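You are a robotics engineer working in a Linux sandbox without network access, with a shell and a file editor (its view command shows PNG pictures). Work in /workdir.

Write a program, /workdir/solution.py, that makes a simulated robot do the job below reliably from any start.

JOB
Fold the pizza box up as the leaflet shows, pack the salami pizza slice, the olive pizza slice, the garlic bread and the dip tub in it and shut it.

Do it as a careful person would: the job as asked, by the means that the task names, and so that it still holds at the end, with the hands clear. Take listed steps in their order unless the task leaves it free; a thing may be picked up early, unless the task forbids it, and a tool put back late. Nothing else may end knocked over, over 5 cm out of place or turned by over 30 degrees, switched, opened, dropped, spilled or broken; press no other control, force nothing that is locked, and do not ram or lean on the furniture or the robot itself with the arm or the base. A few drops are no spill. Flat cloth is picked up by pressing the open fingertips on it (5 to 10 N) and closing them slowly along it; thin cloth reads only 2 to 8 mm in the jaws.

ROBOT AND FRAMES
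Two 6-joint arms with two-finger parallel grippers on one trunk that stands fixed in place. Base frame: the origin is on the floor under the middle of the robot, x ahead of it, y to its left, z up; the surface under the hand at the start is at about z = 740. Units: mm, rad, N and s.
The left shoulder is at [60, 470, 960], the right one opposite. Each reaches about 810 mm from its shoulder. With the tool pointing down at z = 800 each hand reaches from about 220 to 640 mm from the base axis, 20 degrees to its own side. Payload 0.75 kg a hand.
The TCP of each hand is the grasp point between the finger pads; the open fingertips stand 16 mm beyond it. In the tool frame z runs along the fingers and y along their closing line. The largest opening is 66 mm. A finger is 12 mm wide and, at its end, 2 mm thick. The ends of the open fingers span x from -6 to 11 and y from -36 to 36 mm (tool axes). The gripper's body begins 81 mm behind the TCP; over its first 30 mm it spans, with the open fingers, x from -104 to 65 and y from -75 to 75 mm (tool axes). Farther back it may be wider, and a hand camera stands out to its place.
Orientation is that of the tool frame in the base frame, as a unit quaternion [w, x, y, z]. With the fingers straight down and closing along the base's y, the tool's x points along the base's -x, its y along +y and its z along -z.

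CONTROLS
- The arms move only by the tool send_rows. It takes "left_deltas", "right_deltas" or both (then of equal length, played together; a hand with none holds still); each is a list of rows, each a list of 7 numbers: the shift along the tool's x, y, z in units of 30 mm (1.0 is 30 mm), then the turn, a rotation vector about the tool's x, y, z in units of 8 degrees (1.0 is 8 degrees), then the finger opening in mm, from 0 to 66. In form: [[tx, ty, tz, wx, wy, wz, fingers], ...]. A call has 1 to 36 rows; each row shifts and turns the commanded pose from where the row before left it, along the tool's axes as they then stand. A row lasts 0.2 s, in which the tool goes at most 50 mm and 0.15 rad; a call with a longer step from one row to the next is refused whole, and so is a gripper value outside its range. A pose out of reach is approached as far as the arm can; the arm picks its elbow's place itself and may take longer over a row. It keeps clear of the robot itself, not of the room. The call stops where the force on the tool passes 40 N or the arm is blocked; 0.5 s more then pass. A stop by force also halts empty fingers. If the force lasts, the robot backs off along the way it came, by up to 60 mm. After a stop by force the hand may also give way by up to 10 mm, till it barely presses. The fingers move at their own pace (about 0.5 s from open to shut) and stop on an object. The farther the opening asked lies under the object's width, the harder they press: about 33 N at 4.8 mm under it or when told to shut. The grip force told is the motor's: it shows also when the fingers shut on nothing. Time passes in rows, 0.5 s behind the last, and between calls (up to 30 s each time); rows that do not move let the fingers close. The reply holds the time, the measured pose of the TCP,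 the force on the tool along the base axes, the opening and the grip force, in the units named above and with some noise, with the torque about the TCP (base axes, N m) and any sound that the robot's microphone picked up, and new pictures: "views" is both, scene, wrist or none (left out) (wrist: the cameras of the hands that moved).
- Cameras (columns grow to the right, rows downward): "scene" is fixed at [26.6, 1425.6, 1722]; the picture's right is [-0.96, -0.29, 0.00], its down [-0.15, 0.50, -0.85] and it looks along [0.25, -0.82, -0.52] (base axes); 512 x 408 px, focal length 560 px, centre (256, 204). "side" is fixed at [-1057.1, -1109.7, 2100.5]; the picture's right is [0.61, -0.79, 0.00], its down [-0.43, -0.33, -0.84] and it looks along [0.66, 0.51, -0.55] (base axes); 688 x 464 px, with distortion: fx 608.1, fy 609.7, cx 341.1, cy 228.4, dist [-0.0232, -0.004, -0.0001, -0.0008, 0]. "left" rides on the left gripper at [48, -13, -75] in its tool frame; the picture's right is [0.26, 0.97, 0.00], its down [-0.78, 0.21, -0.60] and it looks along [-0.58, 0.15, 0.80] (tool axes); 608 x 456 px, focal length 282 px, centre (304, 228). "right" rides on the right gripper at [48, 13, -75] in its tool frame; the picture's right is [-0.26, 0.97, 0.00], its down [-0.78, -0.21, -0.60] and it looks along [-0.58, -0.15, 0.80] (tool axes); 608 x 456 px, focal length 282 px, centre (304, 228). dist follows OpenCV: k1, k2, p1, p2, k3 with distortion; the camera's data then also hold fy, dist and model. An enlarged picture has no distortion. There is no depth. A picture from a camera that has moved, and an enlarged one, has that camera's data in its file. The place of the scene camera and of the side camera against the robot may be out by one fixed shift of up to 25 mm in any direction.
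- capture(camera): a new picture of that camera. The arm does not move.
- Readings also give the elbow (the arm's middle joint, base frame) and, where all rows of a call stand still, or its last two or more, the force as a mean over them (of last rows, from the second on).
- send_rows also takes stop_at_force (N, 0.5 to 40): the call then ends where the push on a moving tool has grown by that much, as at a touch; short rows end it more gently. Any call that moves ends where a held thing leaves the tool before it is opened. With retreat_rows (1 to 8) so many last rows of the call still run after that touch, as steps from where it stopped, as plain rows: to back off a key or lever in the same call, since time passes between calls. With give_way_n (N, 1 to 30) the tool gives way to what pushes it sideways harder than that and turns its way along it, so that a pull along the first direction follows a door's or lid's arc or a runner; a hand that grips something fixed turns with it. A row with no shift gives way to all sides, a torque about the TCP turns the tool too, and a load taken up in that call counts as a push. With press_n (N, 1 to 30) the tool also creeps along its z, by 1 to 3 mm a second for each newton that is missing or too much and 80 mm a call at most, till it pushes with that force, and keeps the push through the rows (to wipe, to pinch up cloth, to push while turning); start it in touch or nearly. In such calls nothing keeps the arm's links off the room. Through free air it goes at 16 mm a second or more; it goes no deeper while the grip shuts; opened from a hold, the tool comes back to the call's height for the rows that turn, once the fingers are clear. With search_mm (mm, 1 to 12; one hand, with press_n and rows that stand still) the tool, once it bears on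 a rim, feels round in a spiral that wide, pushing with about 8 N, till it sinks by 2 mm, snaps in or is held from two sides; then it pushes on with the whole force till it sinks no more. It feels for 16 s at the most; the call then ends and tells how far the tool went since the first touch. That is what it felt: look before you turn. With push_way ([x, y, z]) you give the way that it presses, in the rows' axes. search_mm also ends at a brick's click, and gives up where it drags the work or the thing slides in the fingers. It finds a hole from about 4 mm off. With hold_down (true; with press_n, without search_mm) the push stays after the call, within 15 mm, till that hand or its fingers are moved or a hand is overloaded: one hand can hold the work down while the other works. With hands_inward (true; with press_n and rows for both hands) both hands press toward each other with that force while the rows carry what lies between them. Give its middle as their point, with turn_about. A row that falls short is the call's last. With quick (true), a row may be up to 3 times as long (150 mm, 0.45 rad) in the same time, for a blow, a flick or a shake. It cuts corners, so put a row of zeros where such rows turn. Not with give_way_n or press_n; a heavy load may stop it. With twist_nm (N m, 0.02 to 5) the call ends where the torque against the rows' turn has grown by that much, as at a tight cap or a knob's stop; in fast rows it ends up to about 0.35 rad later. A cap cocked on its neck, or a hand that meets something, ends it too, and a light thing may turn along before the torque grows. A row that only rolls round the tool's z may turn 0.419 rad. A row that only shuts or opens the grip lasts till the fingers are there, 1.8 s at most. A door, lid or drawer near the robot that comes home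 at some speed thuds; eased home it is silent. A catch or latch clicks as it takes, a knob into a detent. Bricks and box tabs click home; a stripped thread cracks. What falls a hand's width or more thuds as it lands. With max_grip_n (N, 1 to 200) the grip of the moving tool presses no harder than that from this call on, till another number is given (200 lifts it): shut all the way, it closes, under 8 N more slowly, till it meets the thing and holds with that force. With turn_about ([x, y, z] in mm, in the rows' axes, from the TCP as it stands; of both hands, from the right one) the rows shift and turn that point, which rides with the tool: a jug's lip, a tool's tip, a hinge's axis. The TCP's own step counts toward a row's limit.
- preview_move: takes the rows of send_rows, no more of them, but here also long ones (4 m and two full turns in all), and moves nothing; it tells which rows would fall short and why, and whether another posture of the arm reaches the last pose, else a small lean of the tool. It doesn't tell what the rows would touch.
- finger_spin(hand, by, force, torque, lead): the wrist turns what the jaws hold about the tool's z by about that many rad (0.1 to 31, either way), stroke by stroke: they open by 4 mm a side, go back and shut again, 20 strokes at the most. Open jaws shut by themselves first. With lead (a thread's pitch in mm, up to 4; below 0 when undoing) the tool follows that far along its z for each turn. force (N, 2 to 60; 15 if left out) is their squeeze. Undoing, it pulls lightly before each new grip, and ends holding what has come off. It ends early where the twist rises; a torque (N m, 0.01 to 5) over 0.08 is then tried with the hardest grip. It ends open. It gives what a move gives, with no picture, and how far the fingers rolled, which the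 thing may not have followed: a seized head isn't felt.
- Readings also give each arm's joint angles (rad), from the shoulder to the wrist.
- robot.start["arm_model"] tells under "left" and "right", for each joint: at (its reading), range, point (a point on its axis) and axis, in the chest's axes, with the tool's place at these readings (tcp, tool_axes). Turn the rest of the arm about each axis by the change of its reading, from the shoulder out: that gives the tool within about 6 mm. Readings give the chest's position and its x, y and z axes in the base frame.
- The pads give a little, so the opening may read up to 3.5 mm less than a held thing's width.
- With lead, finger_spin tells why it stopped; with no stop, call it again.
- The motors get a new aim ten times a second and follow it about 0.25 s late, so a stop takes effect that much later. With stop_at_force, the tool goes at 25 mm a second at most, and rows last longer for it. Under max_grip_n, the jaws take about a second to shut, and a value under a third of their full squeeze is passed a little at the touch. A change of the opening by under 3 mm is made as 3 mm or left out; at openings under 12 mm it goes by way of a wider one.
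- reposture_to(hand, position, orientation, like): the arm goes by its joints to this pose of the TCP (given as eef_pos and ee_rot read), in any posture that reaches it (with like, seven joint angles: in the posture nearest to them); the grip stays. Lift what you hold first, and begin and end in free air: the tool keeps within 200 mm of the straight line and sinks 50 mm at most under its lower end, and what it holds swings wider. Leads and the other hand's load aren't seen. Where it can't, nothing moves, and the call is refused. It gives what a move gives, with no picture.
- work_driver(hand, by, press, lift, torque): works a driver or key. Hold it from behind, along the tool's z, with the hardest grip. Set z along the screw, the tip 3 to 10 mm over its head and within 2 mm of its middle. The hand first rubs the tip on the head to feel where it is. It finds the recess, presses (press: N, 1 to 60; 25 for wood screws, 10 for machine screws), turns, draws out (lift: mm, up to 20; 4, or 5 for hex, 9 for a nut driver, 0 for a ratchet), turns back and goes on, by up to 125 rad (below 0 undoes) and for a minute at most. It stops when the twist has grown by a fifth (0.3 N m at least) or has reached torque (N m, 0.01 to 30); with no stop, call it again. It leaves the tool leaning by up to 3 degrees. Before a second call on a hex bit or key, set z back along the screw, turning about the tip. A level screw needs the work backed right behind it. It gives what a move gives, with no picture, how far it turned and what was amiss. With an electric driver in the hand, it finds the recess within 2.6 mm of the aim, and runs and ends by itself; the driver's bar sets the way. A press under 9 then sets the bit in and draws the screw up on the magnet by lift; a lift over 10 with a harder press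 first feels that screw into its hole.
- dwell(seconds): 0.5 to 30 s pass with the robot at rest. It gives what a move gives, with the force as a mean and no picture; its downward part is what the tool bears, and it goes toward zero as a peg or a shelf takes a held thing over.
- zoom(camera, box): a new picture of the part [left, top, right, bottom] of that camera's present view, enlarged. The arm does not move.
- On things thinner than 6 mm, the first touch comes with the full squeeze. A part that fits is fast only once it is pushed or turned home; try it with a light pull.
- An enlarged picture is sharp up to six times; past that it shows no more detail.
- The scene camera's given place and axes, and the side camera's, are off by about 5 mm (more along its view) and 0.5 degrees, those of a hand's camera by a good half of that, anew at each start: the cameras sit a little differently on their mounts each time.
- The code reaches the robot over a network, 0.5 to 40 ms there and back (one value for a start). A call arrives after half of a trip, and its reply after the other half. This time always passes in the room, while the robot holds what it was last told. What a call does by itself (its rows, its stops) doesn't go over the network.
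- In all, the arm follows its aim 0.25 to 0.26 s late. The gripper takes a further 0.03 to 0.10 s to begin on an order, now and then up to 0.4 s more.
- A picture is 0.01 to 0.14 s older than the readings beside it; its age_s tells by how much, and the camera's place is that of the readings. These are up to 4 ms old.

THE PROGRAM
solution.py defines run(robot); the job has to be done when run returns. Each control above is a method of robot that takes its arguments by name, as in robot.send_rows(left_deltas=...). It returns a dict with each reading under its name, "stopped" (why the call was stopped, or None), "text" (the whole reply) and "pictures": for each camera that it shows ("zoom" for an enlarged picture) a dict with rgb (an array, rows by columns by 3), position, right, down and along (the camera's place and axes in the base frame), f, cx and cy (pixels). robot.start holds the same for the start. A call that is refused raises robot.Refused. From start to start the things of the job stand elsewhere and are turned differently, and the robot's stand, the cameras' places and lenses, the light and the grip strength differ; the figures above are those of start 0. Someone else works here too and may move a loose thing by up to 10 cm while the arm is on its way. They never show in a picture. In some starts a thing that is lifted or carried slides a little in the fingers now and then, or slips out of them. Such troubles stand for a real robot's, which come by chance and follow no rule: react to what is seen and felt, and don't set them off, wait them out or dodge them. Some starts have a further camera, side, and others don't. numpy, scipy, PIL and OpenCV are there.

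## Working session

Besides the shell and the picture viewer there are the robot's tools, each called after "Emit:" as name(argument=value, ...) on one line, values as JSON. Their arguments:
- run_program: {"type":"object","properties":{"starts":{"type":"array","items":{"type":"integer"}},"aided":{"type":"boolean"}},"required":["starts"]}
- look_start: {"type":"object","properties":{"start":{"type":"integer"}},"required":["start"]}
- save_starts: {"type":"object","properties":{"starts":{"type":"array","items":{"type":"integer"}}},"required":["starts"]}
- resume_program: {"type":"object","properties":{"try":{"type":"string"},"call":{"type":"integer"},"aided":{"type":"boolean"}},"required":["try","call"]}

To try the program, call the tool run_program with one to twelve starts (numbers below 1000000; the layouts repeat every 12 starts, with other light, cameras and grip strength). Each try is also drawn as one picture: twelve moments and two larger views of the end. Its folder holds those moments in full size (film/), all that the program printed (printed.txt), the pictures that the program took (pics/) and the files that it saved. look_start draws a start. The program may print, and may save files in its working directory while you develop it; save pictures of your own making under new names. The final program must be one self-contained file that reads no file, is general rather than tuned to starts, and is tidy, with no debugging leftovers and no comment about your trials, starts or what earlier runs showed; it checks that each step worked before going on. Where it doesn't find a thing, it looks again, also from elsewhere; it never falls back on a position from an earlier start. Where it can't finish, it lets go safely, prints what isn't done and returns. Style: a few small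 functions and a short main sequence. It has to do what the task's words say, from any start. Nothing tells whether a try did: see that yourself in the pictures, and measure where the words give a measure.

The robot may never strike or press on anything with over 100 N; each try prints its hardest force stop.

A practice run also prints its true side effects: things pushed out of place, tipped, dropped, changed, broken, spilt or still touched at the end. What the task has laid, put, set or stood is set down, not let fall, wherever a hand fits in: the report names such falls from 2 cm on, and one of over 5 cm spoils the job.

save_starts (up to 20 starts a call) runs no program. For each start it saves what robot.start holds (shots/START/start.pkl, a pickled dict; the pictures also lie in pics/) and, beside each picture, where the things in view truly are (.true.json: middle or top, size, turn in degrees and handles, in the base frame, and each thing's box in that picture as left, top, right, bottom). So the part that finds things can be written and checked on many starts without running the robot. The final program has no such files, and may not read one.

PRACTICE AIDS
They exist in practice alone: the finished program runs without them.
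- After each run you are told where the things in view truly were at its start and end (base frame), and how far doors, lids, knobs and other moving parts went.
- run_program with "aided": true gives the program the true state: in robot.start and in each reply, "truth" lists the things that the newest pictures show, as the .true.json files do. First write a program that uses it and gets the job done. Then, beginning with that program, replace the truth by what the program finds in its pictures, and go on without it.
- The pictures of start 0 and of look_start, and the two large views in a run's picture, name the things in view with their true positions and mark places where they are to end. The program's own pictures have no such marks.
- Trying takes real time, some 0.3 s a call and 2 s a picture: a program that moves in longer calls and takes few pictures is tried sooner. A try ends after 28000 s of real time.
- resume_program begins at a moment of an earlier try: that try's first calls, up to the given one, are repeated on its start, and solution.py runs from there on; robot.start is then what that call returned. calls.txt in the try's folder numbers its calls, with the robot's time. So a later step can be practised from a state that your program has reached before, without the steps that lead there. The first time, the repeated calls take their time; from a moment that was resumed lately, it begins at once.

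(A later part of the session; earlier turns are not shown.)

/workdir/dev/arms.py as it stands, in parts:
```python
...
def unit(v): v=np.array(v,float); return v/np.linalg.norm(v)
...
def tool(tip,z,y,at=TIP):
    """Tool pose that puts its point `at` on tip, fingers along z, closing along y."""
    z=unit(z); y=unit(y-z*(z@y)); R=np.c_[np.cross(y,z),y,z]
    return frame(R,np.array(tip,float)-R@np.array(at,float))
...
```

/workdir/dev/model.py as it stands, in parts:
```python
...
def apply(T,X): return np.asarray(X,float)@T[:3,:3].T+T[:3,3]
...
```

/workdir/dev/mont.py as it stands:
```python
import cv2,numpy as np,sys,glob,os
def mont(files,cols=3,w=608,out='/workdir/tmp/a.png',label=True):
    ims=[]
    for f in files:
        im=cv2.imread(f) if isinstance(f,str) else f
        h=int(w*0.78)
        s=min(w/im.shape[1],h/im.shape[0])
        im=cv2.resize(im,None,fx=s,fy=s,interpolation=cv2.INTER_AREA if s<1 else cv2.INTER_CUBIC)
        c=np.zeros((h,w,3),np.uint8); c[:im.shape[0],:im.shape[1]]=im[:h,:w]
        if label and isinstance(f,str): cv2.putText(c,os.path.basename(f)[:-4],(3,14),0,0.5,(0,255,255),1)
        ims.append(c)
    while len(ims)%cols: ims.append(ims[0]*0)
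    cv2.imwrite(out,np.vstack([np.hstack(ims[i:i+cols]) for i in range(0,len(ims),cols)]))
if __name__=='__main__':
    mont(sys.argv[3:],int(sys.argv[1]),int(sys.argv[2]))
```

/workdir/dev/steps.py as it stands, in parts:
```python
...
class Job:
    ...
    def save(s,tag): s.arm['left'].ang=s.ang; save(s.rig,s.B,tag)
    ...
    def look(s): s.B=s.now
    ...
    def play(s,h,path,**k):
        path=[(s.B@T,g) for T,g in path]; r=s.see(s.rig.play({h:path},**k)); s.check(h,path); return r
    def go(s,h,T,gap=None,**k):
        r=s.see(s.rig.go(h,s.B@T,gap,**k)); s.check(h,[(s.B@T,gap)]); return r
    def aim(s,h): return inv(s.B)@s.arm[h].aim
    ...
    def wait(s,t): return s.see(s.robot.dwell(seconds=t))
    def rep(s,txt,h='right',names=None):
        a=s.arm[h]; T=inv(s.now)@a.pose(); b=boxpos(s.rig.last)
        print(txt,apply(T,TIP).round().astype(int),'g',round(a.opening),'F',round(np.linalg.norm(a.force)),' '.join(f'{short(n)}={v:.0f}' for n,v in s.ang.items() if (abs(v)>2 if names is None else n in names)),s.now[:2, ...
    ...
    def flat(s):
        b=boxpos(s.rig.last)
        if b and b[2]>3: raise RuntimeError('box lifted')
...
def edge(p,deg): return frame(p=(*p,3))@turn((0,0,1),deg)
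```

```bash
cd /workdir; cat dev/steps.py; cat dev/arms.py; cat dev/exp.py; cat dev/model.py
```

```text
from exp import *
from coll import clearance,hands_gap
NAMES={'right side':'near side','left side':'far side','front wall':'front','wall top':'top','inner wall':'inner','back wall':'back','lid':'lid','lid flap':'flap','right lid wing':'near wing','left lid wing':'far wing'}
for a,b in (('right','near'),('left','far')):
    for e in ('front','back'): NAMES[f'{a} {e} ear']=f'{b} {e} ear'
def short(n): return ''.join(w[0] for w in n.split()) if ' ' in n else n
class Job:
    def __init__(s,robot,f):
        s.rig,s.B,_,_=load(robot,f); s.robot=s.rig.robot; s.arm=s.rig.arm; s.ang=getattr(s.arm['left'],'ang',{}); s.see(robot.start)
    def save(s,tag): s.arm['left'].ang=s.ang; save(s.rig,s.B,tag)
    def see(s,r):
        if r.get('truth'):
            s.now=boxframe(r,s.B)
            for t in r['truth']:
                if 'now' in t: s.ang[NAMES[t['name'][10:]]]=t['now']
        return r
    def look(s): s.B=s.now
    def check(s,h,path):
        T,g=path[-1]; c=clearance(h,T,s.arm[h].opening,s.now,s.ang)[0]
        if c[0]<6: print('   !! close',h,round(c[0]),c[1:])
        d=hands_gap(s.arm['left'].aim,s.arm['left'].opening,s.arm['right'].aim,s.arm['right'].opening)
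        if d<20: print('   !! hands',round(d))
    def play(s,h,path,**k):
        path=[(s.B@T,g) for T,g in path]; r=s.see(s.rig.play({h:path},**k)); s.check(h,path); return r
    def go(s,h,T,gap=None,**k):
        r=s.see(s.rig.go(h,s.B@T,gap,**k)); s.check(h,[(s.B@T,gap)]); return r
    def aim(s,h): return inv(s.B)@s.arm[h].aim
    def at(s,h): return inv(s.B)@s.arm[h].pose()
    def line(s,h,T,gap=None,step=8,deg=4,**k):
        return s.play(h,[(M,s.arm[h].gap if gap is None else gap) for M in between(s.aim(h),T,step,deg)],**k)
    def rise(s,h,dz=60,gap=None): return s.go(h,frame(p=(0,0,dz))@s.aim(h),gap)
    def wait(s,t): return s.see(s.robot.dwell(seconds=t))
    def rep(s,txt,h='right',names=None):
        a=s.arm[h]; T=inv(s.now)@a.pose(); b=boxpos(s.rig.last)
        print(txt,apply(T,TIP).round().astype(int),'g',round(a.opening),'F',round(np.linalg.norm(a.force)),' '.join(f'{short(n)}={v:.0f}' for n,v in s.ang.items() if (abs(v)>2 if names is None else n in names)),s.now[:2,3].round().astype(int),round(np.degrees(np.arctan2(s.now[1,0],s.now[0,0]))%360),f'TILT{b[2]}' if b and b[2] else '')
    def pic(s,p,half=150): zoom_at(s.robot,apply(s.now,p),half)
    def stroke(s,h,name,F,sg,r,th,tilt,hold=3,P=12,S=10,keep=6,clear=5):
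        flat=th<5; d=min(25,66-clear-r*np.cos(np.radians(th))); t0=-3 if flat else 0; A=s.arm[h]
        def pose(z,t,g,d=d):
            a=np.radians(t); return F@tool((-d,0,z),(np.sin(a),0,-np.cos(a)),(sg,0,0),at=[2,-sg*g/2,18])
        def G(t):
            a=np.radians(max(t,0)); return r*np.sqrt(1-min(.9,np.sin(np.radians(th))+keep*np.sin(a)/r)**2)+keep*np.cos(a)
        down=lambda k:list(map(float,s.aim(h)[:3,:3].T@F[:3,:3]@unit([-k,0,-1])))
        s.go(h,pose(62,t0,66),66); s.look(); s.go(h,pose(7,t0,66),tol=1.5,step=12)
        s.play(h,[(pose(z,t0,66),66) for z in (5,3,1,0,-1)])
        s.play(h,[(pose(-1,t0,66),66)]*3,press_n=P-2)
        s.play(h,[(s.aim(h),G(0))]*3,max_grip_n=S); g=A.opening; dd=d-(66-g)/2; log=[f'g{g:.0f}/{G(0):.0f}']; t=t0
        for a in (8,20,34,tilt):
            path=[(pose(-1,t0,g,dd+4),G(a))]*2 if a==8 else []
            path+=[(pose(-1,u,g,dd+min(12,4+u-t0)),G(a)) for u in np.linspace(t,a,9)[1:]]; t=a
            r_=s.play(h,path,press_n=P,ramp=1e9,push_way=down(.2)); log.append(f"{s.ang[name]:.0f}/{A.opening:.0f}/{r_[h+'_grip_force']:.0f}")
            if r_['stopped'] or r_[h+'_grip_force']<2: break
        else: s.wait(hold)
        print('  ',*log)
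        s.play(h,[(pose(12,t,66,dd+6),66)]*2); s.go(h,pose(75,t/2,66)); s.flat()
    def flat(s):
        b=boxpos(s.rig.last)
        if b and b[2]>3: raise RuntimeError('box lifted')
    def carry(s,x,y,yaw=180,v=20):
        h='right'; G=frame(p=(x,y,740))@turn((0,0,1),yaw); T=tool((99,v,28),(0,0,-1),(1,0,0))
        s.go(h,frame(p=(0,0,55))@T,40); s.look(); s.go(h,T,40,tol=1.5); s.play(h,[(T,0)]*2,max_grip_n=20)
        s.line(h,inv(s.B)@G@T,step=12,deg=3); s.play(h,[(s.aim(h),40)]*2); s.rise(h); s.look(); s.rep('carried',names=[])
    def bend(s,h,name,F,sg,th,top=139):
        def pose(t,up=0):
            return F@frame(p=(0,0,up-1.5))@turn((0,1,0),90-t)@tool((0,0,8),(0,0,-1),(sg,0,0))
        x=frame(p=F[:3,0]*20*np.cos(np.radians(th)))
        s.go(h,x@pose(90,55),50); s.look(); s.go(h,x@pose(90),tol=2)
        s.play(h,[(M,0) for M in between(s.aim(h),pose(90),4)]+[(pose(90),0)]*2,max_grip_n=200); s.rep('  pinch',h)
        s.play(h,[(pose(t),0) for t in np.linspace(90,top,13)[1:]]); s.wait(4); s.rep('  top',h)
        s.play(h,[(pose(t),0) for t in np.linspace(top,85,11)[1:]]+[(pose(85),36)]*2); s.rise(h)
    def crease(s,h,name,F,sg,r,th,top=156,hold=4):
        a=np.radians(th); z=max(7,r*np.sin(a)-15); x=(r*np.cos(a)+z/np.tan(a))/2; R=r-(r*np.sin(a)-z); tilt=np.degrees(np.arctan((99+R)/75))-4
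        F=F@frame(p=(x,0,-1.5))
        def pose(th,t,R=R):
            a,t=np.radians(th),np.radians(t)
            return F@tool((R*np.cos(a),0,R*np.sin(a)),(np.sin(t),0,-np.cos(t)),(sg,0,0),at=[2,0,18])
        s.go(h,pose(90,0,70),56); s.look(); s.go(h,pose(90,0,z),tol=2)
        s.play(h,[(pose(90,0,z),0)]*2+[(pose(90,0,u),0) for u in np.linspace(z,R,6)[1:]],max_grip_n=15); s.rep('  pinch',h,[name])
        s.play(h,[(pose(90,0),0)]+[(pose(a,a-90),0) for a in np.linspace(90,90+tilt,15)[1:]],max_grip_n=200)
        s.play(h,[(pose(a,tilt),0) for a in np.linspace(90+tilt,top,4)[1:]]); s.wait(hold); s.rep('  top',h,[name])
        s.play(h,[(pose(a,min(tilt,a-90)),0) for a in np.linspace(top,90,13)[1:]]+[(pose(90,0),36)]*2); s.rise(h); s.rep('crease',h,[name]); s.flat()
    def drag(s,x,y):
        h='right'; T=tool((0,0,3),(0,0,-1),(1,0,0)); d=s.B[:3,:3].T@(np.array([x,y,740])-s.B[:3,3])
        s.go(h,frame(p=(0,0,12))@T,40); s.play(h,[(T,40)]*4,press_n=5)
        s.line(h,frame(p=d)@T,press_n=5); s.rise(h); s.look(); s.rep('dragged')
    def ear(s,h,su,sv,sy,top=152):
        def grip(a,z=24):
            a=np.radians(a); e=np.array([-su*np.sin(a),sv*np.cos(a),0]); n=np.array([su*np.cos(a),sv*np.sin(a),0])
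            return tool(np.array([su*96.5,sv*98.2,z])+38*e,(0,0,-1),sy*n)
        o=frame(p=(3*su,0,0))
        s.go(h,o@grip(0,80),30,deg=8); s.look(); s.go(h,o@grip(0),30,tol=1.5); s.play(h,[(grip(0),0)]*3,max_grip_n=200)
        for a,b in ((0,90),(90,top)):
            s.play(h,[(grip(t),0) for t in np.linspace(a,b,int((b-a)/7)+2)[1:]])
        s.wait(4); s.play(h,[(grip(t),0) for t in np.linspace(top,90,10)[1:]]+[(grip(90),24)]*2); s.rise(h); s.rep('ear',h)
    def fold(s,h,name,F,sg,r,place,goal=84,top=156):
        for i in range(8):
            th=s.ang.get(name,0)
            if th>=goal: break
            G=frame(p=(*place,740))@turn((0,0,1),180)
            if np.linalg.norm((G@F-s.now@F)[:3,3])>30: s.carry(*place)
            if th<24: s.stroke(h,name,F,sg,r,th,48); s.rep(name,h,[name])
            else: s.crease(h,name,F,sg,r,th,top)
    def hold(s,h,p,z,y,force=10):
        s.go(h,tool((*p,70),z,y),0); s.look(); s.go(h,tool((*p,12),z,y))
        s.play(h,[(tool((*p,4),z,y),0)]*5,press_n=force,hold_down=True,push_way=list(map(float,tool((0,0,0),z,y)[:3,:3].T@[0,0,-1.])))
def edge(p,deg): return frame(p=(*p,3))@turn((0,0,1),deg)
import numpy as np, cv2, pickle
from model import *
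np.set_printoptions(precision=1,suppress=True,linewidth=170)
SLACK=np.radians([.17,.95,.48,.14,.3,.23])
TIP=np.array([2.,0,16])
def unit(v): v=np.array(v,float); return v/np.linalg.norm(v)
def inv(T): return np.linalg.inv(T)
def small(d): return frame(rotvec(np.radians(d[3:6])),d[:3])
def tool(tip,z,y,at=TIP):
    """Tool pose that puts its point `at` on tip, fingers along z, closing along y."""
    z=unit(z); y=unit(y-z*(z@y)); R=np.c_[np.cross(y,z),y,z]
    return frame(R,np.array(tip,float)-R@np.array(at,float))
def between(A,B,step=20,deg=5,at=TIP):
    a,b=apply(A,at),apply(B,at); w=logrot(A[:3,:3].T@B[:3,:3])
    n=max(1,int(np.ceil(max(np.linalg.norm(b-a)/step,np.degrees(np.linalg.norm(w))/deg)-1e-6)))
    out=[]
    for t in np.arange(1,n+1)/n:
        R=A[:3,:3]@rotvec(w*t); out.append(frame(R,a+t*(b-a)-R@at))
    return out
class Arm(Kin):
    def __init__(s,start,h):
        super().__init__(start,h); s.name=h
        s.cal=np.zeros(18)   # joint offsets, base shift/tilt, camera mount
        s.read(start); s.qc=s.q.copy(); s.side=np.zeros(6); s.gap=66.; s.aim=s.pose(); s.qa=s.q.copy()
    def read(s,r):
        s.q=s.ik(reading(r,s.name),np.array(r[s.name+'_joint angles'])[J6])[0]; s.force=np.array(r[s.name+'_contact_force']); s.opening=r[s.name+'_finger_gap']
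    def base(s):
        p=frame(p=s.point[1]); return p@small(s.cal[6:12])@inv(p)
    def pose(s,q=None): return s.base()@s.fk((s.q if q is None else q)+np.radians(s.cal[:6]))
    def joints(s,T,q):
        o=np.radians(s.cal[:6]); q,e=s.ik(inv(s.base())@T,q+o); return q-o,e
    def rows(s,path):
        out=[]; C=s.fk(s.qc)
        for T,gap in path:
            q,e=s.joints(T,s.qa)
            if e>1 and not getattr(s,'warned',0): s.warned=1; print('   !! out of reach',s.name,round(e,1),apply(T,TIP))
            s.side=np.clip(s.side+(q-s.qa)/np.radians(getattr(s,'ramp',.12)),-1,1)
            s.qa=q; s.qc=q+SLACK*s.side; N=s.fk(s.qc); D=inv(C)@N
            n=int(max(np.linalg.norm(D[:3,3])/48,np.linalg.norm(logrot(D[:3,:3]))/.145))+1
            for M in ([N] if n==1 else [frame(C[:3,:3]@rotvec(logrot(D[:3,:3])*t),C[:3,3]+t*(N[:3,3]-C[:3,3])) for t in np.arange(1,n+1)/n]):
                D=inv(C)@M; C=M
                out.append([*map(float,D[:3,3]/30),*map(float,np.degrees(logrot(D[:3,:3]))/8),float(gap)])
            s.aim=T; s.gap=gap
        return out
class Rig:
    def __init__(s,robot):
        s.robot=robot; s.last=robot.start; s.arm={h:Arm(robot.start,h) for h in ('left','right')}; s.n=0; s.log=[]
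    def play(s,paths,free=False,**k):
        q0={h:s.arm[h].q for h in paths}; ramp=k.pop('ramp',.12)
        for h in paths: s.arm[h].ramp=ramp
        rows={h:s.arm[h].rows(p) for h,p in paths.items()}; n=max(map(len,rows.values()))
        for h in rows: rows[h]+=[[0.]*6+[float(s.arm[h].gap)]]*(n-len(rows[h]))
        for i in range(0,n,36):
            kk={a:b for a,b in k.items() if a!='views' or i+36>=n}
            r=s.last=s.robot.send_rows(**{h+'_deltas':v[i:i+36] for h,v in rows.items()},**kk); s.n+=1
            for a in s.arm.values(): a.read(r)
            s.log.append({h:(a.qc.copy(),a.q.copy(),np.r_[r[h+'_contact_force'],r[h+'_torque']],a.fk(a.q,True)[1],bool(r['stopped']) or i+36<n) for h,a in s.arm.items()})
            odd=[l for l in r['text'].split('\n') if not l.startswith(('t:','left_','right_','chest','left joints','right joints','stops so far'))]
            if odd: print('   >>',odd)
            if r['stopped'] or 'out of reach' in r['text']:
                for h in paths:
                    a=s.arm[h]; a.qc=a.q.copy(); a.qa=a.q.copy(); a.side*=0; a.aim=a.pose()
                return r
        if free:
            for h in paths:
                a=s.arm[h]; moved=(abs(a.side)>.99)&(abs(a.q-q0[h])>np.radians(.3))
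                a.qc=np.where(moved,a.q+SLACK*a.side,a.qc); a.qa=a.q.copy()
                a.side=np.clip((a.qc-a.q)/SLACK,-1,1)
        return r
    def go(s,h,T,gap=None,step=22,deg=6,tol=None,**k):
        a=s.arm[h]; gap=a.gap if gap is None else gap
        for i in range(3):
            r=s.play({h:[(M,gap) for M in between(a.aim,T,step,deg)]},free=True,**k)
            if not r['stopped'] and (tol is None or np.linalg.norm(s.err(h,T))<tol): break
        return r
    def err(s,h,T=None):
        a=s.arm[h]; return apply(a.pose(),TIP)-apply(a.aim if T is None else T,TIP)
def calibrate(rig,B,obs):
    """dev: batch calibration against a known blank pose"""
    from scipy.optimize import least_squares
    from an2 import fit
    for h,a in rig.arm.items():
        D=[]
        for r in obs:
            if h in r['pictures'] and r.get('hand',h)==h:
                pic=r['pictures'][h]; C0=cam_frame(pic); C,n,med,cov=fit(pic,C0,B)
                if n>70: D.append((a.ik(reading(r,h),np.array(r[h+'_joint angles'])[J6])[0],inv(reading(r,h))@C0,C,np.linalg.cholesky(inv(cov*.1+np.diag([.4,.4,.4,.1,.1,.1])**2)).T))
        sd=np.array([1,.4,.4,2,2,3, 4,4,2,.2,.2,.2, 2,2,3,.3,.3,.3])
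        def res(y):
            a.cal=y*sd; out=[y]
            for q,M,C,W in D:
                P=a.pose(q)@small(a.cal[12:])@M; out.append(W@np.r_[C[:3,3]-P[:3,3],np.degrees(logrot(C[:3,:3]@P[:3,:3].T))])
            return np.concatenate(out)
        x=least_squares(res,np.zeros(18),loss='soft_l1',f_scale=3); a.cal=x.x*sd; a.aim=a.pose(a.qa)
        print(h,len(D),'cal',a.cal,'cost',round(x.cost))
def hinges(r): return {t['name'][10:]:round(t['now']) for t in r['truth'] if 'now' in t and abs(t['now'])>.6}
def boxpos(r):
    t=[t for t in r['truth'] if t['name']=='pizza box']
    return (t[0]['centre'],t[0]['yaw'],t[0]['tilt']) if t else None
def zoom_at(robot,P,half,cam='scene'):
    pic=robot.start['pictures'][cam] if cam in robot.start['pictures'] else robot.capture(camera=cam)['pictures'][cam]
    d=np.array(P)-pic['position']; z=d@pic['along']
    u=pic['cx']+pic['f']*(d@pic['right'])/z; v=pic['cy']+pic['f']*(d@pic['down'])/z; h=half*pic['f']/z; H,W=pic['rgb'].shape[:2]
    return robot.zoom(camera=cam,box=[int(max(0,u-h)),int(max(0,v-h*.8)),int(min(W,u+h)),int(min(H,v+h*.8))])
from arms import *
from an2 import truth_frame
import os
class Logged:
    """dev: counts calls, logs replies"""
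    def __init__(s,robot,n=0): s._r=robot; s.n=n; s.start=robot.start; s.Refused=robot.Refused; s.log=[]
    def __getattr__(s,k):
        f=getattr(s._r,k)
        def g(**kw):
            r=f(**kw); s.n+=1; return r
        return g
def setup(robot):
    rig=Rig(robot); B=truth_frame(robot.start['truth']); obs=[]
    P=lambda u,v,z=0:apply(B,[u,v,z]); D=lambda *d:B[:3,:3]@np.array(d,float)
    for h,views in (('right',[(P(-60,40,150),D(0,-.2,-1),D(0,-1,0)),(P(0,-20,130),D(0,-.4,-1),D(1,-.3,0)*-1),(P(0,150,110),D(0,0,-1),D(-1,-1,0))]),('left',[(P(-60,-120,150),D(0,.6,-1),D(0,-1,0)),(P(0,-60,120),D(0,.8,-1),D(1,-.3,0)),(P(-40,-150,100),D(0,.3,-1),D(.5,-1,0))])):
        for p,z,y in views:
            r=rig.go(h,tool(p,z,y),gap=66,views='wrist'); r['hand']=h; obs.append(r)
        if h=='right': rig.go(h,tool(P(40,200,150),D(0,0,-1),D(0,-1,0)),gap=0)
    calibrate(rig,B,obs)
    return rig,B,P,D
def save(rig,B,tag):
    print('== saved',tag,'at call',rig.robot.n)
    pickle.dump((rig.arm,B,rig.robot.n),open(f'{tag}.pkl','wb'))
def load(robot,f):
    arm,B,n=pickle.load(open('/workdir/runs/'+f,'rb')); rig=Rig.__new__(Rig); rig.robot=Logged(robot,n); rig.arm=arm; rig.last=robot.start; rig.n=0; rig.log=[]
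    P=lambda u,v,z=0:apply(B,[u,v,z]); D=lambda *d:B[:3,:3]@np.array(d,float)
    return rig,B,P,D
def boxframe(r,B0):
    T={t['name']:t for t in r['truth']}
    loc={'right side':(96.5,0),'left side':(-96.5,0),'front wall':(0,-101.7),'back wall':(0,101.7)}
    a=[];w=[];ya=[]
    if 'pizza box' in T: a.append((0,0)); w.append(T['pizza box']['centre'][:2]); ya.append(T['pizza box']['yaw'])
    for n,p in loc.items():
        if 'pizza box '+n in T: a.append(p); w.append(T['pizza box '+n]['pivot'][:2])
    if len(a)<2: return B0
    a=np.array(a,float);w=np.array(w,float); za=(a-a.mean(0))@[1,1j]; zw=(w-w.mean(0))@[1,1j]
    th=np.angle((zw*za.conj()).sum()+sum(15000*np.exp(1j*np.radians(y)) for y in ya)); B=turn((0,0,1),np.degrees(th)); B[:2,3]=w.mean(0)-B[:2,:2]@a.mean(0); B[2,3]=TABLE
    return B
import numpy as np, cv2
from kin import *
TABLE=740.; HALF=1.5
def mirror(poly): return [(-u,v) for u,v in poly[::-1]]
def both(half): return half+mirror(half)
def _panels():
    P={'base':(None,(0,0),(1,0),both([(96.5,-101.7),(96.5,101.7)])),
       'front':('base',(0,-101.7),(-1,0),both([(98.2,-151.1),(98.2,-101.7)])),
       'top':('front',(0,-149.6),(-1,0),both([(94.2,-156.4),(94.2,-151.1)])),
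       'inner':('top',(0,-156.4),(-1,0),both([(36,-204),(38,-207.2),(68,-207.2),(70,-204),(90.8,-204),(94,-156.4)])),
       'back':('base',(0,101.7),(1,0),both([(96.8,101.7),(96.8,151.3)])),
       'lid':('back',(0,149.8),(1,0),both([(93.3,151.3),(93.3,344.5)])),
       'flap':('lid',(0,343),(1,0),both([(87.8,344.5),(76,383.5)]))}
    for s,n in ((1,'near'),(-1,'far')):
        m=(lambda p:p) if s>0 else mirror
        P[n+' side']=('base',(s*96.5,0),(0,-s),m([(96.5,-99.7),(144.8,-99.7),(144.8,99.7),(96.5,99.7)]))
        P[n+' front ear']=(n+' side',(0,-98.2),(-1,0),m([(100.5,-159.5),(132.8,-159.5),(142.8,-139.5),(142.8,-99.7),(100.5,-99.7)]))
        P[n+' back ear']=(n+' side',(0,98.2),(1,0),m([(100.5,99.7),(142.8,99.7),(142.8,135),(132.8,153.7),(100.5,153.7)]))
        P[n+' wing']=('lid',(s*91.7,0),(0,-s),m([(93.3,156),(102,159),(111.8,166),(122,181),(132.4,200),(132.4,321.7),(93.3,337)]))
    return P
PANELS=_panels()
def panel_frames(ang):
    F={}
    for n,(par,piv,ax,_) in PANELS.items():
        F[n]=frame(p=(0,0,HALF)) if par is None else F[par]@turn((*ax,0),ang.get(n,0),(*piv,0))
    return F
def apply(T,X): return np.asarray(X,float)@T[:3,:3].T+T[:3,3]
def cam_frame(pic): return frame(Rot.from_matrix(np.array([pic['right'],pic['down'],pic['along']]).T).as_matrix(),pic['position'])
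def project(pic,C,X):
    Y=(X-C[:3,3])@C[:3,:3]; z=np.maximum(Y[...,2],1e-3)
    return np.stack([pic['cx']-.5+pic['f']*Y[...,0]/z,pic['cy']-.5+pic.get('fy',pic['f'])*Y[...,1]/z],-1)
def flat_outline(step=4.):
    """Points, directions and outward normals along the free edges of the flat blank."""
    pts=[];dirs=[]
    polys=[np.array(p[3],'f4') for p in PANELS.values()]
    for poly in polys:
        for a,b in zip(poly,np.roll(poly,-1,0)):
            L=np.linalg.norm(b-a); d=(b-a)/L; n=max(1,int(L/step))
            for t in (np.arange(n)+.5)/n:
                p=a+t*(b-a); o=np.array([d[1],-d[0]])
                if L>3 and all(cv2.pointPolygonTest(q,tuple(map(float,p+k*o)),False)<0 for q in polys for k in (1,3,6)):
                    pts.append(p); dirs.append(d)
    return np.array(pts,float),np.array(dirs,float)
def draw(pic,C,B,ang,col=(0,0,255),S=2):
    im=cv2.resize(np.ascontiguousarray(pic['rgb'][...,::-1]),None,fx=S,fy=S,interpolation=cv2.INTER_CUBIC)
    for n,F in panel_frames(ang).items():
        P=np.array(PANELS[n][3],float); P=np.vstack([a+(b-a)*np.linspace(0,1,12)[:,None] for a,b in zip(P,np.roll(P,-1,0))])
        X=apply(B@F,np.c_[P,np.full(len(P),HALF)])
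        ok=((X-C[:3,3])@C[:3,2])>20
        x=(project(pic,C,X)+.5)*S-.5
        for i in range(len(x)-1):
            if ok[i] and ok[i+1]: cv2.line(im,tuple((x[i]*8).astype(int)),tuple((x[i+1]*8).astype(int)),col,1,cv2.LINE_AA,3)
    return im
```

```bash
cd /workdir; cat dev/kin.py; cat dev/an2.py; cat dev/coll.py; ls runs/057_start11 runs/057_start11/*/ | head -40; cat runs/057_start11/printed.txt | tail -20
```

```text
import numpy as np
from scipy.spatial.transform import Rotation as Rot
def rotvec(v): return Rot.from_rotvec(v).as_matrix()
def logrot(R): return Rot.from_matrix(R).as_rotvec()
def frame(R=np.eye(3),p=(0,0,0)):
    T=np.eye(4); T[:3,:3]=R; T[:3,3]=p; return T
def turn(axis,deg,point=(0,0,0)):
    R=rotvec(np.radians(deg)*np.array(axis,float)/np.linalg.norm(axis)); return frame(R,np.array(point)-R@np.array(point,float))
def reading(r,h):
    w,x,y,z=r[h+'_ee_rot']; return frame(Rot.from_quat([x,y,z,w]).as_matrix(),r[h+'_eef_pos'])
J6=[0,1,3,4,5,6]
class Kin:
    def __init__(s,start,h):
        m=start['arm_model'][h]; c=np.array([0,0,960.])
        s.at=np.array(m['at'])[J6]; s.range=np.array(m['range'])[J6]
        s.point=np.array(m['point'])[J6]+c; ax=np.array(m['axis'])[J6]; s.axis=ax/np.linalg.norm(ax,axis=1)[:,None]
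        s.home=frame(Rot.from_matrix(np.array(m['tool_axes']).T).as_matrix(),np.array(m['tcp'])+c)
    def fk(s,q,jac=False):
        T=np.eye(4); P=[];A=[]
        Rs=rotvec(s.axis*(q-s.at)[:,None])
        for R,p,a in zip(Rs,s.point,s.axis):
            P.append(T[:3,:3]@p+T[:3,3]); A.append(T[:3,:3]@a)
            T=T@frame(R,p-R@p)
        T=T@s.home
        if not jac: return T
        A=np.array(A); return T,np.vstack([np.cross(A,T[:3,3]-np.array(P)).T,A.T])
    def ik(s,T,q):
        q=np.array(q,float)
        for _ in range(40):
            F,J=s.fk(q,True); J=J.copy(); J[3:]*=200
            e=np.r_[T[:3,3]-F[:3,3],200*logrot(T[:3,:3]@F[:3,:3].T)]
            if np.linalg.norm(e)<.02: break
            d=np.linalg.solve(J.T@J+4*np.eye(6),J.T@e)
            q=np.clip(q+d*min(1,.4/np.abs(d).max()),s.range[:,0],s.range[:,1])
        return q,np.linalg.norm(e)
import sys; sys.path.insert(0,'dev')
import pickle,time
from model import *
from mont import mont
from scipy.ndimage import map_coordinates
np.set_printoptions(precision=1,suppress=True,linewidth=170)
PTS,DIRS=flat_outline()
def cardness(rgb):
    f=cv2.GaussianBlur(rgb.astype('f4'),(0,0),.7)+4
    return np.log(f[...,0]/f[...,2]), f.max(2)
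def fit(pic,C0,B,sched=(50,40,30,20,14,10,6,4,3,3)):
    c,v=cardness(pic['rgb']); H,W=c.shape
    blue=cv2.GaussianBlur(pic['rgb'][...,2].astype('f4'),(0,0),.7)
    C=C0.copy()
    N=np.c_[DIRS[:,1],-DIRS[:,0],0*DIRS[:,0]]@B[:3,:3].T
    for L in sched:
        X=apply(B,np.c_[PTS,np.full(len(PTS),3.)]); X[((C[:3,3]-X)*N).sum(1)>0,2]-=3
        D=np.c_[DIRS,0*DIRS[:,0]]@B[:3,:3].T
        x=project(pic,C,X); d=project(pic,C,X+D)-x; d/=np.linalg.norm(d,axis=1)[:,None]+1e-9; n=np.c_[-d[:,1],d[:,0]]
        n*=np.sign(((project(pic,C,X+N)-x)*n).sum(1))[:,None]
        t=np.arange(-L-3,L+3.1,1.)
        S=(x[:,None]+n[:,None]*t[:,None]).astype('f4')
        get=lambda im:cv2.remap(im,S[...,0],S[...,1],cv2.INTER_LINEAR,borderValue=np.nan)
        pc,pv,pb=get(c),get(v),get(blue)
        g=(pb[:,4:-2]-pb[:,2:-4])/(pb[:,6:]+10)
        good=(pc[:,:-6]-pc[:,6:]>.2)&(pv[:,:-6]>45)&(pb[:,6:]>1.25*pb[:,:-6])&(pv[:,6:]>90)
        g=np.where(good,np.nan_to_num(g),0)
        sc=g*np.exp(-.5*(t[3:-3]/(L*.8))**2); k=np.clip(sc.argmax(1),1,g.shape[1]-2); i=np.arange(len(k))
        ok=(g[i,k]>.08)&((X-C[:3,3])@C[:3,2]>30)
        a,b,e=g[i,k-1],g[i,k],g[i,k+1]
        off=t[3:-3][k]+np.clip(.5*(a-e)/np.minimum(a-2*b+e,-1e-6),-.5,.5)
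        if ok.sum()<12: return C,0,99,None
        tgt=x+n*off[:,None]
        for it in range(3):
            J=[];x0=project(pic,C,X[ok])
            for j in range(6):
                dd=np.zeros(6);dd[j]=1e-2
                J.append(((project(pic,step(C,dd),X[ok])-x0)*n[ok]).sum(1)/1e-2)
            J=np.array(J).T; r=((tgt[ok]-x0)*n[ok]).sum(1); s=max(L/4,.6)
            w=1/(1+(r/s)**2)**2/s**2/4
            pr=np.r_[C0[:3,3]-C[:3,3],np.degrees(logrot(C0[:3,:3]@C[:3,:3].T))]; Wp=np.diag(1/np.array([12,12,12,4,4,4.])**2)
            A=J.T@(J*w[:,None])+Wp
            C=step(C,np.linalg.solve(A,J.T@(w*r)+Wp@pr))
    return C,(abs(r)<1).sum(),np.median(abs(r)),np.linalg.inv(A)
def step(C,d): return frame(rotvec(np.radians(d[3:]))@C[:3,:3],C[:3,3]+d[:3])
def truth_frame(tr):
    T={t['name']:t for t in tr}; b=T['pizza box']
    loc={'right side':(96.5,0),'left side':(-96.5,0),'front wall':(0,-101.7),'back wall':(0,101.7),'inner wall':(0,-156.4),'wall top':(0,-149.6),'right front ear':(121.2,-98.2),'left front ear':(-121.2,-98.2),'right back ear':(121.2,98.2),'left back ear':(-121.2,98.2),'lid':(0,149.8),'lid flap':(0,343)}
    a=[(0,0)];w=[b['centre'][:2]]
    for n,p in loc.items():
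        if 'pizza box '+n in T: a.append(p); w.append(T['pizza box '+n]['pivot'][:2])
    a=np.array(a,float);w=np.array(w,float); za=(a-a.mean(0))@[1,1j]; zw=(w-w.mean(0))@[1,1j]
    th=np.angle((zw*za.conj()).sum()); B=turn((0,0,1),np.degrees(th)); B[:2,3]=w.mean(0)-B[:2,:2]@a.mean(0); B[2,3]=TABLE
    return B
if __name__=='__main__':
  out=[]
  for st in (1,2,7):
    L=pickle.load(open(f'runs/006_start{st}/log.pkl','rb'))
    B=truth_frame([t for r in L for t in r['truth']]); ims=[]
    for k,r in enumerate(L[1:]):
        if not r['pictures']: continue
        h=r['cmd'][0]; pic=r['pictures'][h]; C0=cam_frame(pic)
        C,n,med,cov=fit(pic,C0,B); T=reading(r,h); Tt=C@np.linalg.inv(C0)@T
        if cov is None: continue
        if st==1: print(st,h,n,round(med,2),'tcp',Tt[:3,3]-T[:3,3],'rot',np.degrees(logrot(C[:3,:3]@C0[:3,:3].T)),'sd',np.sqrt(np.diag(cov)))
        ims.append(draw(pic,C,B,{},S=1)); 
        out.append(dict(st=st,h=h,n=n,med=med,cov=cov,C=C,C0=C0,T=T,q=np.array(r[h+'_joint angles'])[J6],qp=np.array(L[k][h+'_joint angles'])[J6],start={'arm_model':L[0]['arm_model']},gap=r[h+'_finger_gap']))
    if st==1: mont(ims[::3][:12],4,480)
  pickle.dump(out,open('tmp/poses.pkl','wb'))
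from model import *
def grid(x,y,z,n=9):
    g=np.stack(np.meshgrid(*[np.linspace(a,b,max(2,int(abs(b-a)/n)+2)) for a,b in (x,y,z)],indexing='ij'),-1)
    m=np.ones(g.shape[:3],bool); m[1:-1,1:-1,1:-1]=False; return g[m]
def parts(hand,gap):
    s=1 if hand=='right' else -1
    P={'rail':grid((-28,28),(-75,75),(-112,-81)),'d405':grid((-110,-25),(-22,22),(-150,-92)),'cam':grid((40,65),(s*1,s*25),(-95,-68)),'wrist':grid((-30,30),(-35,35),(-240,-112),14)}
    F=[]
    for z in np.arange(16,-82,-6.):
        t=min(1,(16-z)/71); x0,x1,y1=-3-27*t,7+23*t,2+24*t
        for sg in (1,-1): F+= [(x,sg*(gap/2+y),z) for x in np.linspace(x0,x1,4) for y in (0,y1)]
    P['finger']=np.array(F); return P
def panel_dist(X,F,poly):
    Y=apply(np.linalg.inv(F),X); poly=np.array(poly,float); a=poly; b=np.roll(poly,-1,0); d=b-a
    t=np.clip(((Y[:,None,:2]-a)*d).sum(-1)/(d*d).sum(-1),0,1); e=np.linalg.norm(Y[:,None,:2]-a-t[...,None]*d,axis=-1).min(1)
    c=((a[:,1]>Y[:,None,1])!=(b[:,1]>Y[:,None,1]))&(Y[:,None,0]<a[:,0]+(Y[:,None,1]-a[:,1])*d[:,0]/np.where(d[:,1]==0,1e-9,d[:,1]))
    e[c.sum(1)%2==1]=0
    return np.hypot(e,np.maximum(abs(Y[:,2])-HALF,0))
def clearance(hand,T,gap,B,ang,fingers=False):
    out=[]; Fs=panel_frames(ang)
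    for k,X in parts(hand,gap).items():
        if k=='finger' and not fingers: continue
        X=apply(np.linalg.inv(B)@T,X); out.append((X[:,2].min(),k,'table'))
        for n,F in Fs.items(): out.append((panel_dist(X,F,PANELS[n][3]).min(),k,n))
    return sorted(out)
def hands_gap(Tl,gl,Tr,gr):
    from scipy.spatial import cKDTree
    L=apply(Tl,np.vstack(list(parts('left',gl).values()))); R=apply(Tr,np.vstack(list(parts('right',gr).values())))
    return cKDTree(L).query(R)[0].min()
runs/057_start11:
calls.txt
film
film.png
printed.txt
solution.py

runs/057_start11/film/:
00_1286s.png
01_1286s.png
02_1286s.png
03_1355s.png
04_1355s.png
05_1355s.png
06_1355s.png
07_1355s.png
08_1355s.png
09_1392s.png
10_1392s.png
11_1392s.png
   >> ['stopped in row 8 (right hand): the held thing left the tool; the commanded pose is now the measured one']
   g54/47 18/52/9 34/51/8 53/48/2 27/42/0
Traceback (most recent call last):
  File "solution.py", line 5, in run
    s.fold('right','near wing',edge((91.7,260),0),1,40.7,(395,20)); s.save('b')
    ~~~~~~^^^^^^^^^^^^^^^^^^^^^^^^^^^^^^^^^^^^^^^^^^^^^^^^^^^^^^^^
  File "/workdir/dev/steps.py", line 101, in fold
    if th<24: s.stroke(h,name,F,sg,r,th,48); s.rep(name,h,[name])
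              ~~~~~~~~^^^^^^^^^^^^^^^^^^^^^
  File "/workdir/dev/steps.py", line 55, in stroke
    s.play(h,[(pose(12,t,66,dd+6),66)]*2); s.go(h,pose(75,t/2,66)); s.flat()
                                                                    ~~~~~~^^
  File "/workdir/dev/steps.py", line 58, in flat
    if b and b[2]>3: raise RuntimeError('box lifted')
                     ^^^^^^^^^^^^^^^^^^^^^^^^^^^^^^^^
RuntimeError: box lifted
```

View /workdir/start0/pics/000_scene.png

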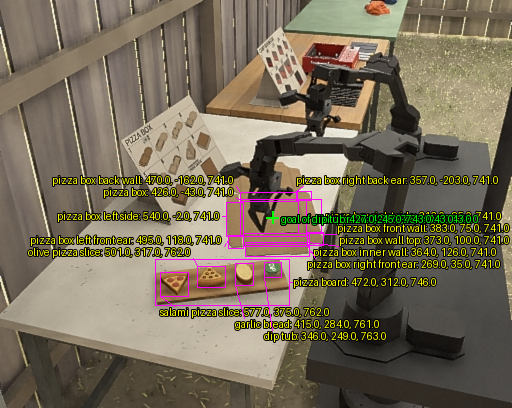

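View /workdir/runs/057_start11/film.png

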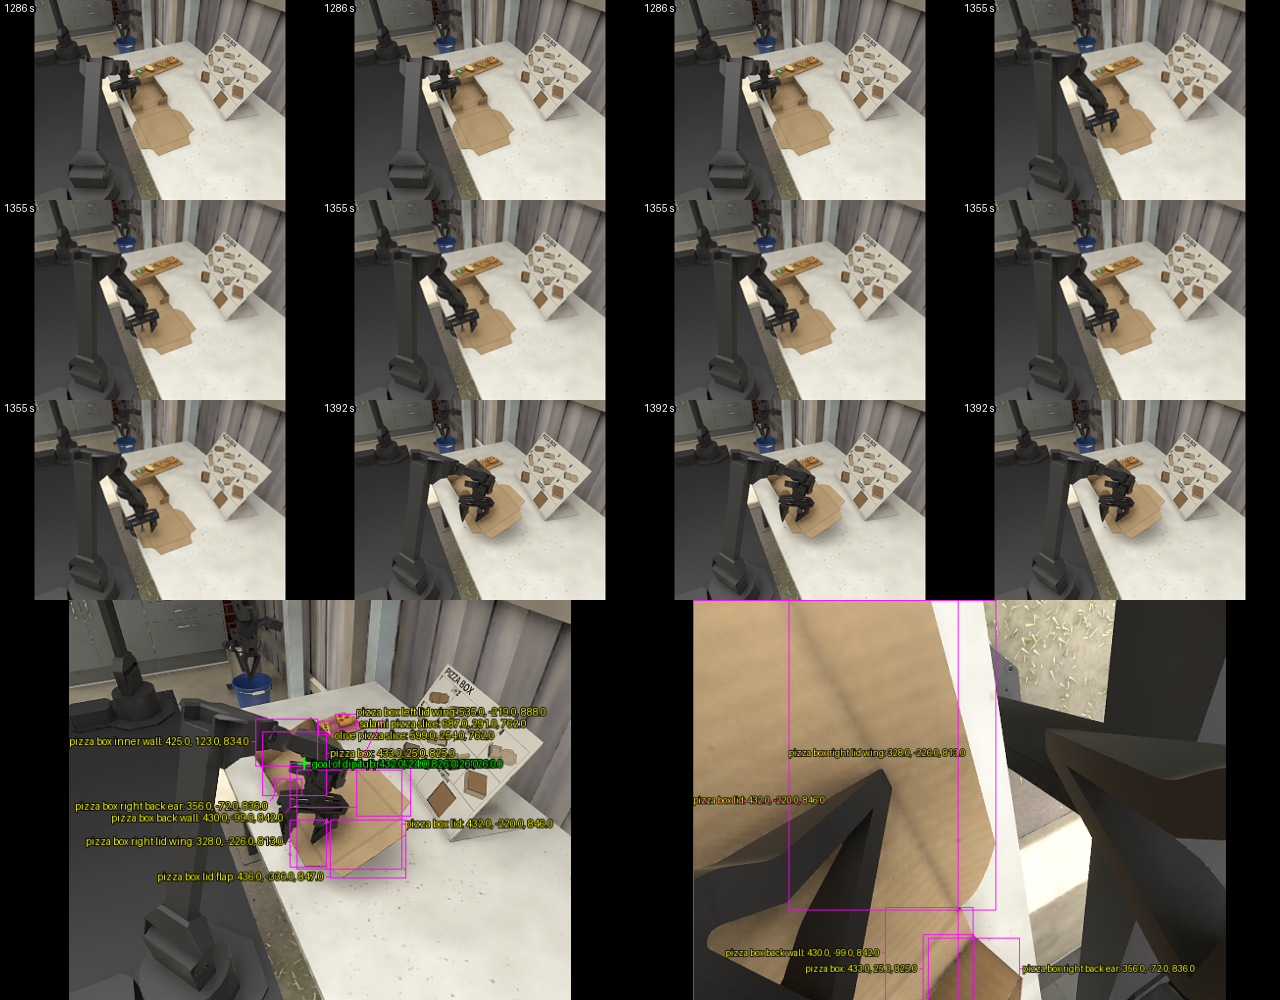

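```bash
cd /workdir; cat runs/057_start11/printed.txt | head -20; tail -42 runs/057_start11/calls.txt | cut -c1-220
```

```text
   g64/47 15/61/9 1/47/0
near wing [110 262  77] g 66 F 14 nw=1 [392  21] 180 
   g54/47 3/46/0
near wing [128 262  75] g 66 F 12 nw=3 [408  26] 182 
   g55/47 3/46/0
near wing [127 261  76] g 66 F 13 nw=3 [424  29] 183 
carried [99 22 82] g 40 F 7  [395  19] 180 
   g59/47 3/45/0
near wing [129 261  75] g 66 F 15 nw=3 [413  24] 181 
   >> ['stopped in row 8 (right hand): the held thing left the tool; the commanded pose is now the measured one']
   g54/47 18/52/9 34/51/8 53/48/2 27/42/0
Traceback (most recent call last):
  File "solution.py", line 5, in run
    s.fold('right','near wing',edge((91.7,260),0),1,40.7,(395,20)); s.save('b')
    ~~~~~~^^^^^^^^^^^^^^^^^^^^^^^^^^^^^^^^^^^^^^^^^^^^^^^^^^^^^^^^
  File "/workdir/dev/steps.py", line 101, in fold
478 1313.1 s send_rows
479 1319.0 s send_rows
480 1321.6 s send_rows
481 1322.5 s send_rows
482 1323.7 s send_rows
483 1324.6 s send_rows
484 1326.4 s send_rows
485 1327.1 s send_rows
486 1328.6 s send_rows
487 1329.8 s send_rows
488 1335.7 s send_rows
489 1338.3 s send_rows
490 1339.2 s send_rows
491 1340.4 s send_rows
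492 1343.2 s send_rows
493 1344.4 s send_rows
494 1345.1 s send_rows
495 1346.0 s send_rows
496 1347.0 s send_rows
497 1348.1 s send_rows
498 1349.2 s send_rows
499 1350.4 s send_rows
500 1353.5 s send_rows
501 1355.0 s send_rows
502 1356.5 s send_rows
503 1357.7 s send_rows
504 1363.6 s send_rows
505 1366.2 s send_rows
506 1367.1 s send_rows
507 1368.4 s send_rows
508 1369.3 s send_rows
509 1370.9 s send_rows
510 1371.6 s send_rows
511 1373.1 s send_rows
512 1374.2 s send_rows
513 1380.2 s send_rows
514 1382.8 s send_rows
515 1384.9 s send_rows
516 1387.2 s send_rows
517 1389.3 s send_rows
518 1390.3 s send_rows
519 1391.7 s send_rows
```

```bash
cd /workdir; cat >> dev/steps.py <<'EOF'
def stroke2(s,h,name,F,sg,r,th,tilt=34,hold=3,P=15,S=7.9,keep=7,clear=5,t0=-6,push=12):
    A=s.arm[h]; reach=r*np.cos(np.radians(th)); g=min(66,reach+28); d=g-reach
    def pose(x,z,t,g):
        a=np.radians(t); low=max(0,-g*np.sin(a)-3)
        return F@tool((x,0,z+low),(np.sin(a),0,-np.cos(a)),(sg,0,0),at=[2,-sg*g/2,18])
    def G(t):
        a=np.radians(max(t,0)); return r*np.sqrt(1-min(.9,np.sin(np.radians(th))+keep*np.sin(a)/r)**2)+keep*np.cos(a)
    down=lambda k:list(map(float,s.aim(h)[:3,:3].T@F[:3,:3]@unit([-k,0,-1])))
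    x=clear-d
    s.go(h,pose(x,62,t0,g),g); s.look(); s.go(h,pose(x,7,t0,g),tol=1.5,step=12)
    s.play(h,[(pose(x,z,t0,g),g) for z in (5,3,1,0)])
    s.play(h,[(pose(x,0,t0,g),g)]*2+[(pose(u,0,t0,g),g) for u in np.linspace(x,-d-4,5)[1:]],press_n=5,max_grip_n=S,ramp=1e9,push_way=down(0))
    log=[]; t=t0
    def note(r_):
        T=inv(F)@inv(s.now)@A.pose(); p=apply(T,[2,-sg*A.opening/2,18])
        log.append(f"[{s.ang.get(name,0):.0f} g{A.opening:.0f}/{r_[h+'_grip_force']:.0f} t{np.degrees(np.arcsin(T[0,2])):.0f} {p[0]:.0f},{p[2]:.0f} F{np.linalg.norm(A.force):.0f}]")
    note(s.rig.last)
    for a in (2,10,20,tilt):
        path=[(pose(-d-4-min(push,(u-t0)*.7),0,u,g),G(a)) for u in np.linspace(t,a,9)[1:]]; t=a
        r_=s.play(h,path,press_n=P,ramp=1e9,push_way=down(.2)); note(r_)
        if r_['stopped'] or r_[h+'_grip_force']<3: break
    else: s.wait(hold)
    print('  ',*log)
    s.play(h,[(pose(-d-8,12,t,g),66)]*2,max_grip_n=200); s.go(h,pose(-d,75,t/2,66)); s.rep(name,h,[name]); s.flat()
Job.stroke2=stroke2
EOF
cat > solution.py <<'EOF'
import sys,time; sys.path.insert(0,'/workdir/dev')
from steps import *
def run(robot):
    s=J=Job(robot,'054_start11/a.pkl'); J.look()
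    for name,F,sg in (('near wing',edge((91.7,260),0),1),('far wing',edge((-91.7,250),180),-1),('flap',edge((0,343),90),-1)):
        for i in range(2):
            th=s.ang.get(name,0)
            if th<24: s.stroke2('right',name,F,sg,40.7,th)
    s.save('a')
EOF
```

```text
(no output)
```

Emit:
resume_program(try="054_start11", call=464, aided=true)

```text
start 11: the program ran to its end; ended at 1375 s after 53 calls; force stops 0; side effects: none; picture: runs/058_start11/film.png
truly, at the start (base frame, mm): pizza box middle [463.0, -104.0, 741.0], turned 176.0 degrees; salami pizza slice middle [687.0, 292.0, 762.0], turned -165.0 degrees; pizza box inside top [463.0, -106.0, 743.0], turned 176.0 degrees; olive pizza slice middle [599.0, 254.0, 762.0], turned 10.0 degrees; garlic bread middle [508.0, 243.0, 761.0], turned 108.0 degrees; dip tub middle [431.0, 227.0, 763.0], turned 102.0 degrees; pizza board middle [569.0, 257.0, 746.0], turned 102.0 degrees; pizza box right side middle [342.0, -97.0, 741.0], turned to 0.0 degrees (shut 90.0, open 0.0); pizza box right front ear middle [350.0, 30.0, 741.0], turned to -0.0 degrees (shut 90.0, open 0.0); pizza box right back ear middle [335.0, -222.0, 741.0], turned to 0.0 degrees (shut 90.0, open 0.0); pizza box front wall middle [470.0, 21.0, 741.0], turned to -0.0 degrees (shut 90.0, open 0.0); pizza box wall top middle [472.0, 49.0, 741.0], turned to 0.0 degrees (shut 90.0, open 0.0); pizza box inner wall middle [474.0, 75.0, 741.0], turned to 0.0 degrees (shut 90.0, open 0.0); pizza box back wall middle [455.0, -230.0, 741.0], turned to -0.0 degrees (shut 90.0, open 0.0); pizza box right lid wing middle [336.0, -346.0, 741.0], turned to 0.0 degrees (shut 90.0, open 0.0); pizza box left side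 middle [583.0, -112.0, 741.0], turned to 0.0 degrees (shut 90.0, open 0.0)
truly, at the end (base frame, mm): pizza box middle [403.0, 61.0, 742.0], turned -176.0 degrees; salami pizza slice middle [688.0, 293.0, 762.0], turned -166.0 degrees; pizza box inside top [403.0, 60.0, 743.0], turned -176.0 degrees; olive pizza slice middle [599.0, 257.0, 762.0], turned 9.0 degrees; garlic bread middle [508.0, 248.0, 761.0], turned 107.0 degrees; dip tub middle [431.0, 233.0, 763.0], turned 101.0 degrees; pizza box lid flap middle [426.0, -297.0, 751.0], turned to 30.4 degrees (shut 90.0, open 0.0); pizza box lid middle [419.0, -184.0, 741.0], turned to 0.0 degrees (shut 90.0, open 0.0); pizza box right lid wing middle [308.0, -195.0, 742.0], turned to 1.3 degrees (shut 90.0, open 0.0); pizza box left lid wing middle [530.0, -181.0, 742.0], turned to 0.3 degrees (shut 90.0, open 0.0); pizza box wall top middle [397.0, 160.0, 790.0], turned to 79.7 degrees (shut 90.0, open 0.0); pizza box back wall middle [411.0, -64.0, 742.0], turned to -0.0 degrees (shut 90.0, open 0.0); pizza box front wall middle [397.0, 163.0, 766.0], turned to 89.5 degrees (shut 90.0, open 0.0); pizza box inner wall middle [397.0, 156.0, 767.0], turned to 99.3 degrees (shut 90.0, open 0.0); pizza box right back ear middle [339.0, -43.0, 766.0], turned to 85.5 degrees (shut 90.0, open 0.0); pizza box left back ear middle [479.0, -34.0, 766.0], turned to 85.1 degrees (shut 90.0, open 0.0)
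truly, parts that move: pizza box right side turns from 90 (shut) to 0 (open) degrees: 0 at the start, 0 to 88.8 on the way, 88.8 at the end; pizza box right front ear turns from 90 (shut) to 0 (open) degrees: -0 at the start, -0 to 89.6 on the way, 89.6 at the end; pizza box right back ear turns from 90 (shut) to 0 (open) degrees: 0 at the start, 0 to 85.6 on the way, 85.5 at the end; pizza box front wall turns from 90 (shut) to 0 (open) degrees: -0 at the start, -0 to 89.5 on the way, 89.5 at the end; pizza box wall top turns from 90 (shut) to 0 (open) degrees: 0 at the start, 0 to 79.7 on the way, 79.7 at the end; pizza box inner wall turns from 90 (shut) to 0 (open) degrees: 0 at the start, 0 to 99.3 on the way, 99.3 at the end; pizza box back wall turns from 90 (shut) to 0 (open) degrees: -0 at the start, -0.1 to -0 on the way, -0 at the end; pizza box right lid wing turns from 90 (shut) to 0 (open) degrees: 0 at the start, 0 to 2.9 on the way, 1.3 at the end
   [0 g66/0 t-6 -24,4 F12] [3 g47/0 t1 -6,-1 F32]
near wing [126 259  70] g 66 F 9 nw=1 [401  24] 183 
   [1 g66/0 t-6 -25,5 F11] [3 g47/0 t1 -6,-1 F31]
near wing [124 258  68] g 66 F 9 nw=1 [414  27] 185 
   [1 g66/0 t-5 -21,3 F30] [9 g59/6 t3 -20,-0 F14] [0 g49/0 t11 -20,-0 F20]
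far wing [-105  248   61] g 66 F 7 fw=0 [409  28] 184 
   [0 g66/0 t-4 -22,2 F29] [9 g59/7 t3 -20,-0 F16] [0 g47/0 t12 -20,-1 F20]
far wing [-105  252   65] g 66 F 7 fw=0 [404  29] 183 
   [0 g66/0 t-6 -22,3 F17] [5 g50/6 t1 -12,-1 F31] [15 g50/4 t10 -12,-1 F25] [6 g45/0 t20 -11,0 F23]
flap [  6 370  72] g 66 F 15 flap=6 [406  48] 183 
   [6 g66/0 t-6 -20,3 F22] [13 g55/6 t2 -18,-1 F16] [24 g54/6 t10 -17,-1 F24] [39 g53/6 t20 -17,0 F24] [59 g48/6 t35 -17,1 F29]
flap [  4 363  74] g 66 F 17 flap=30 [403  61] 184 
== saved a at call 517
```

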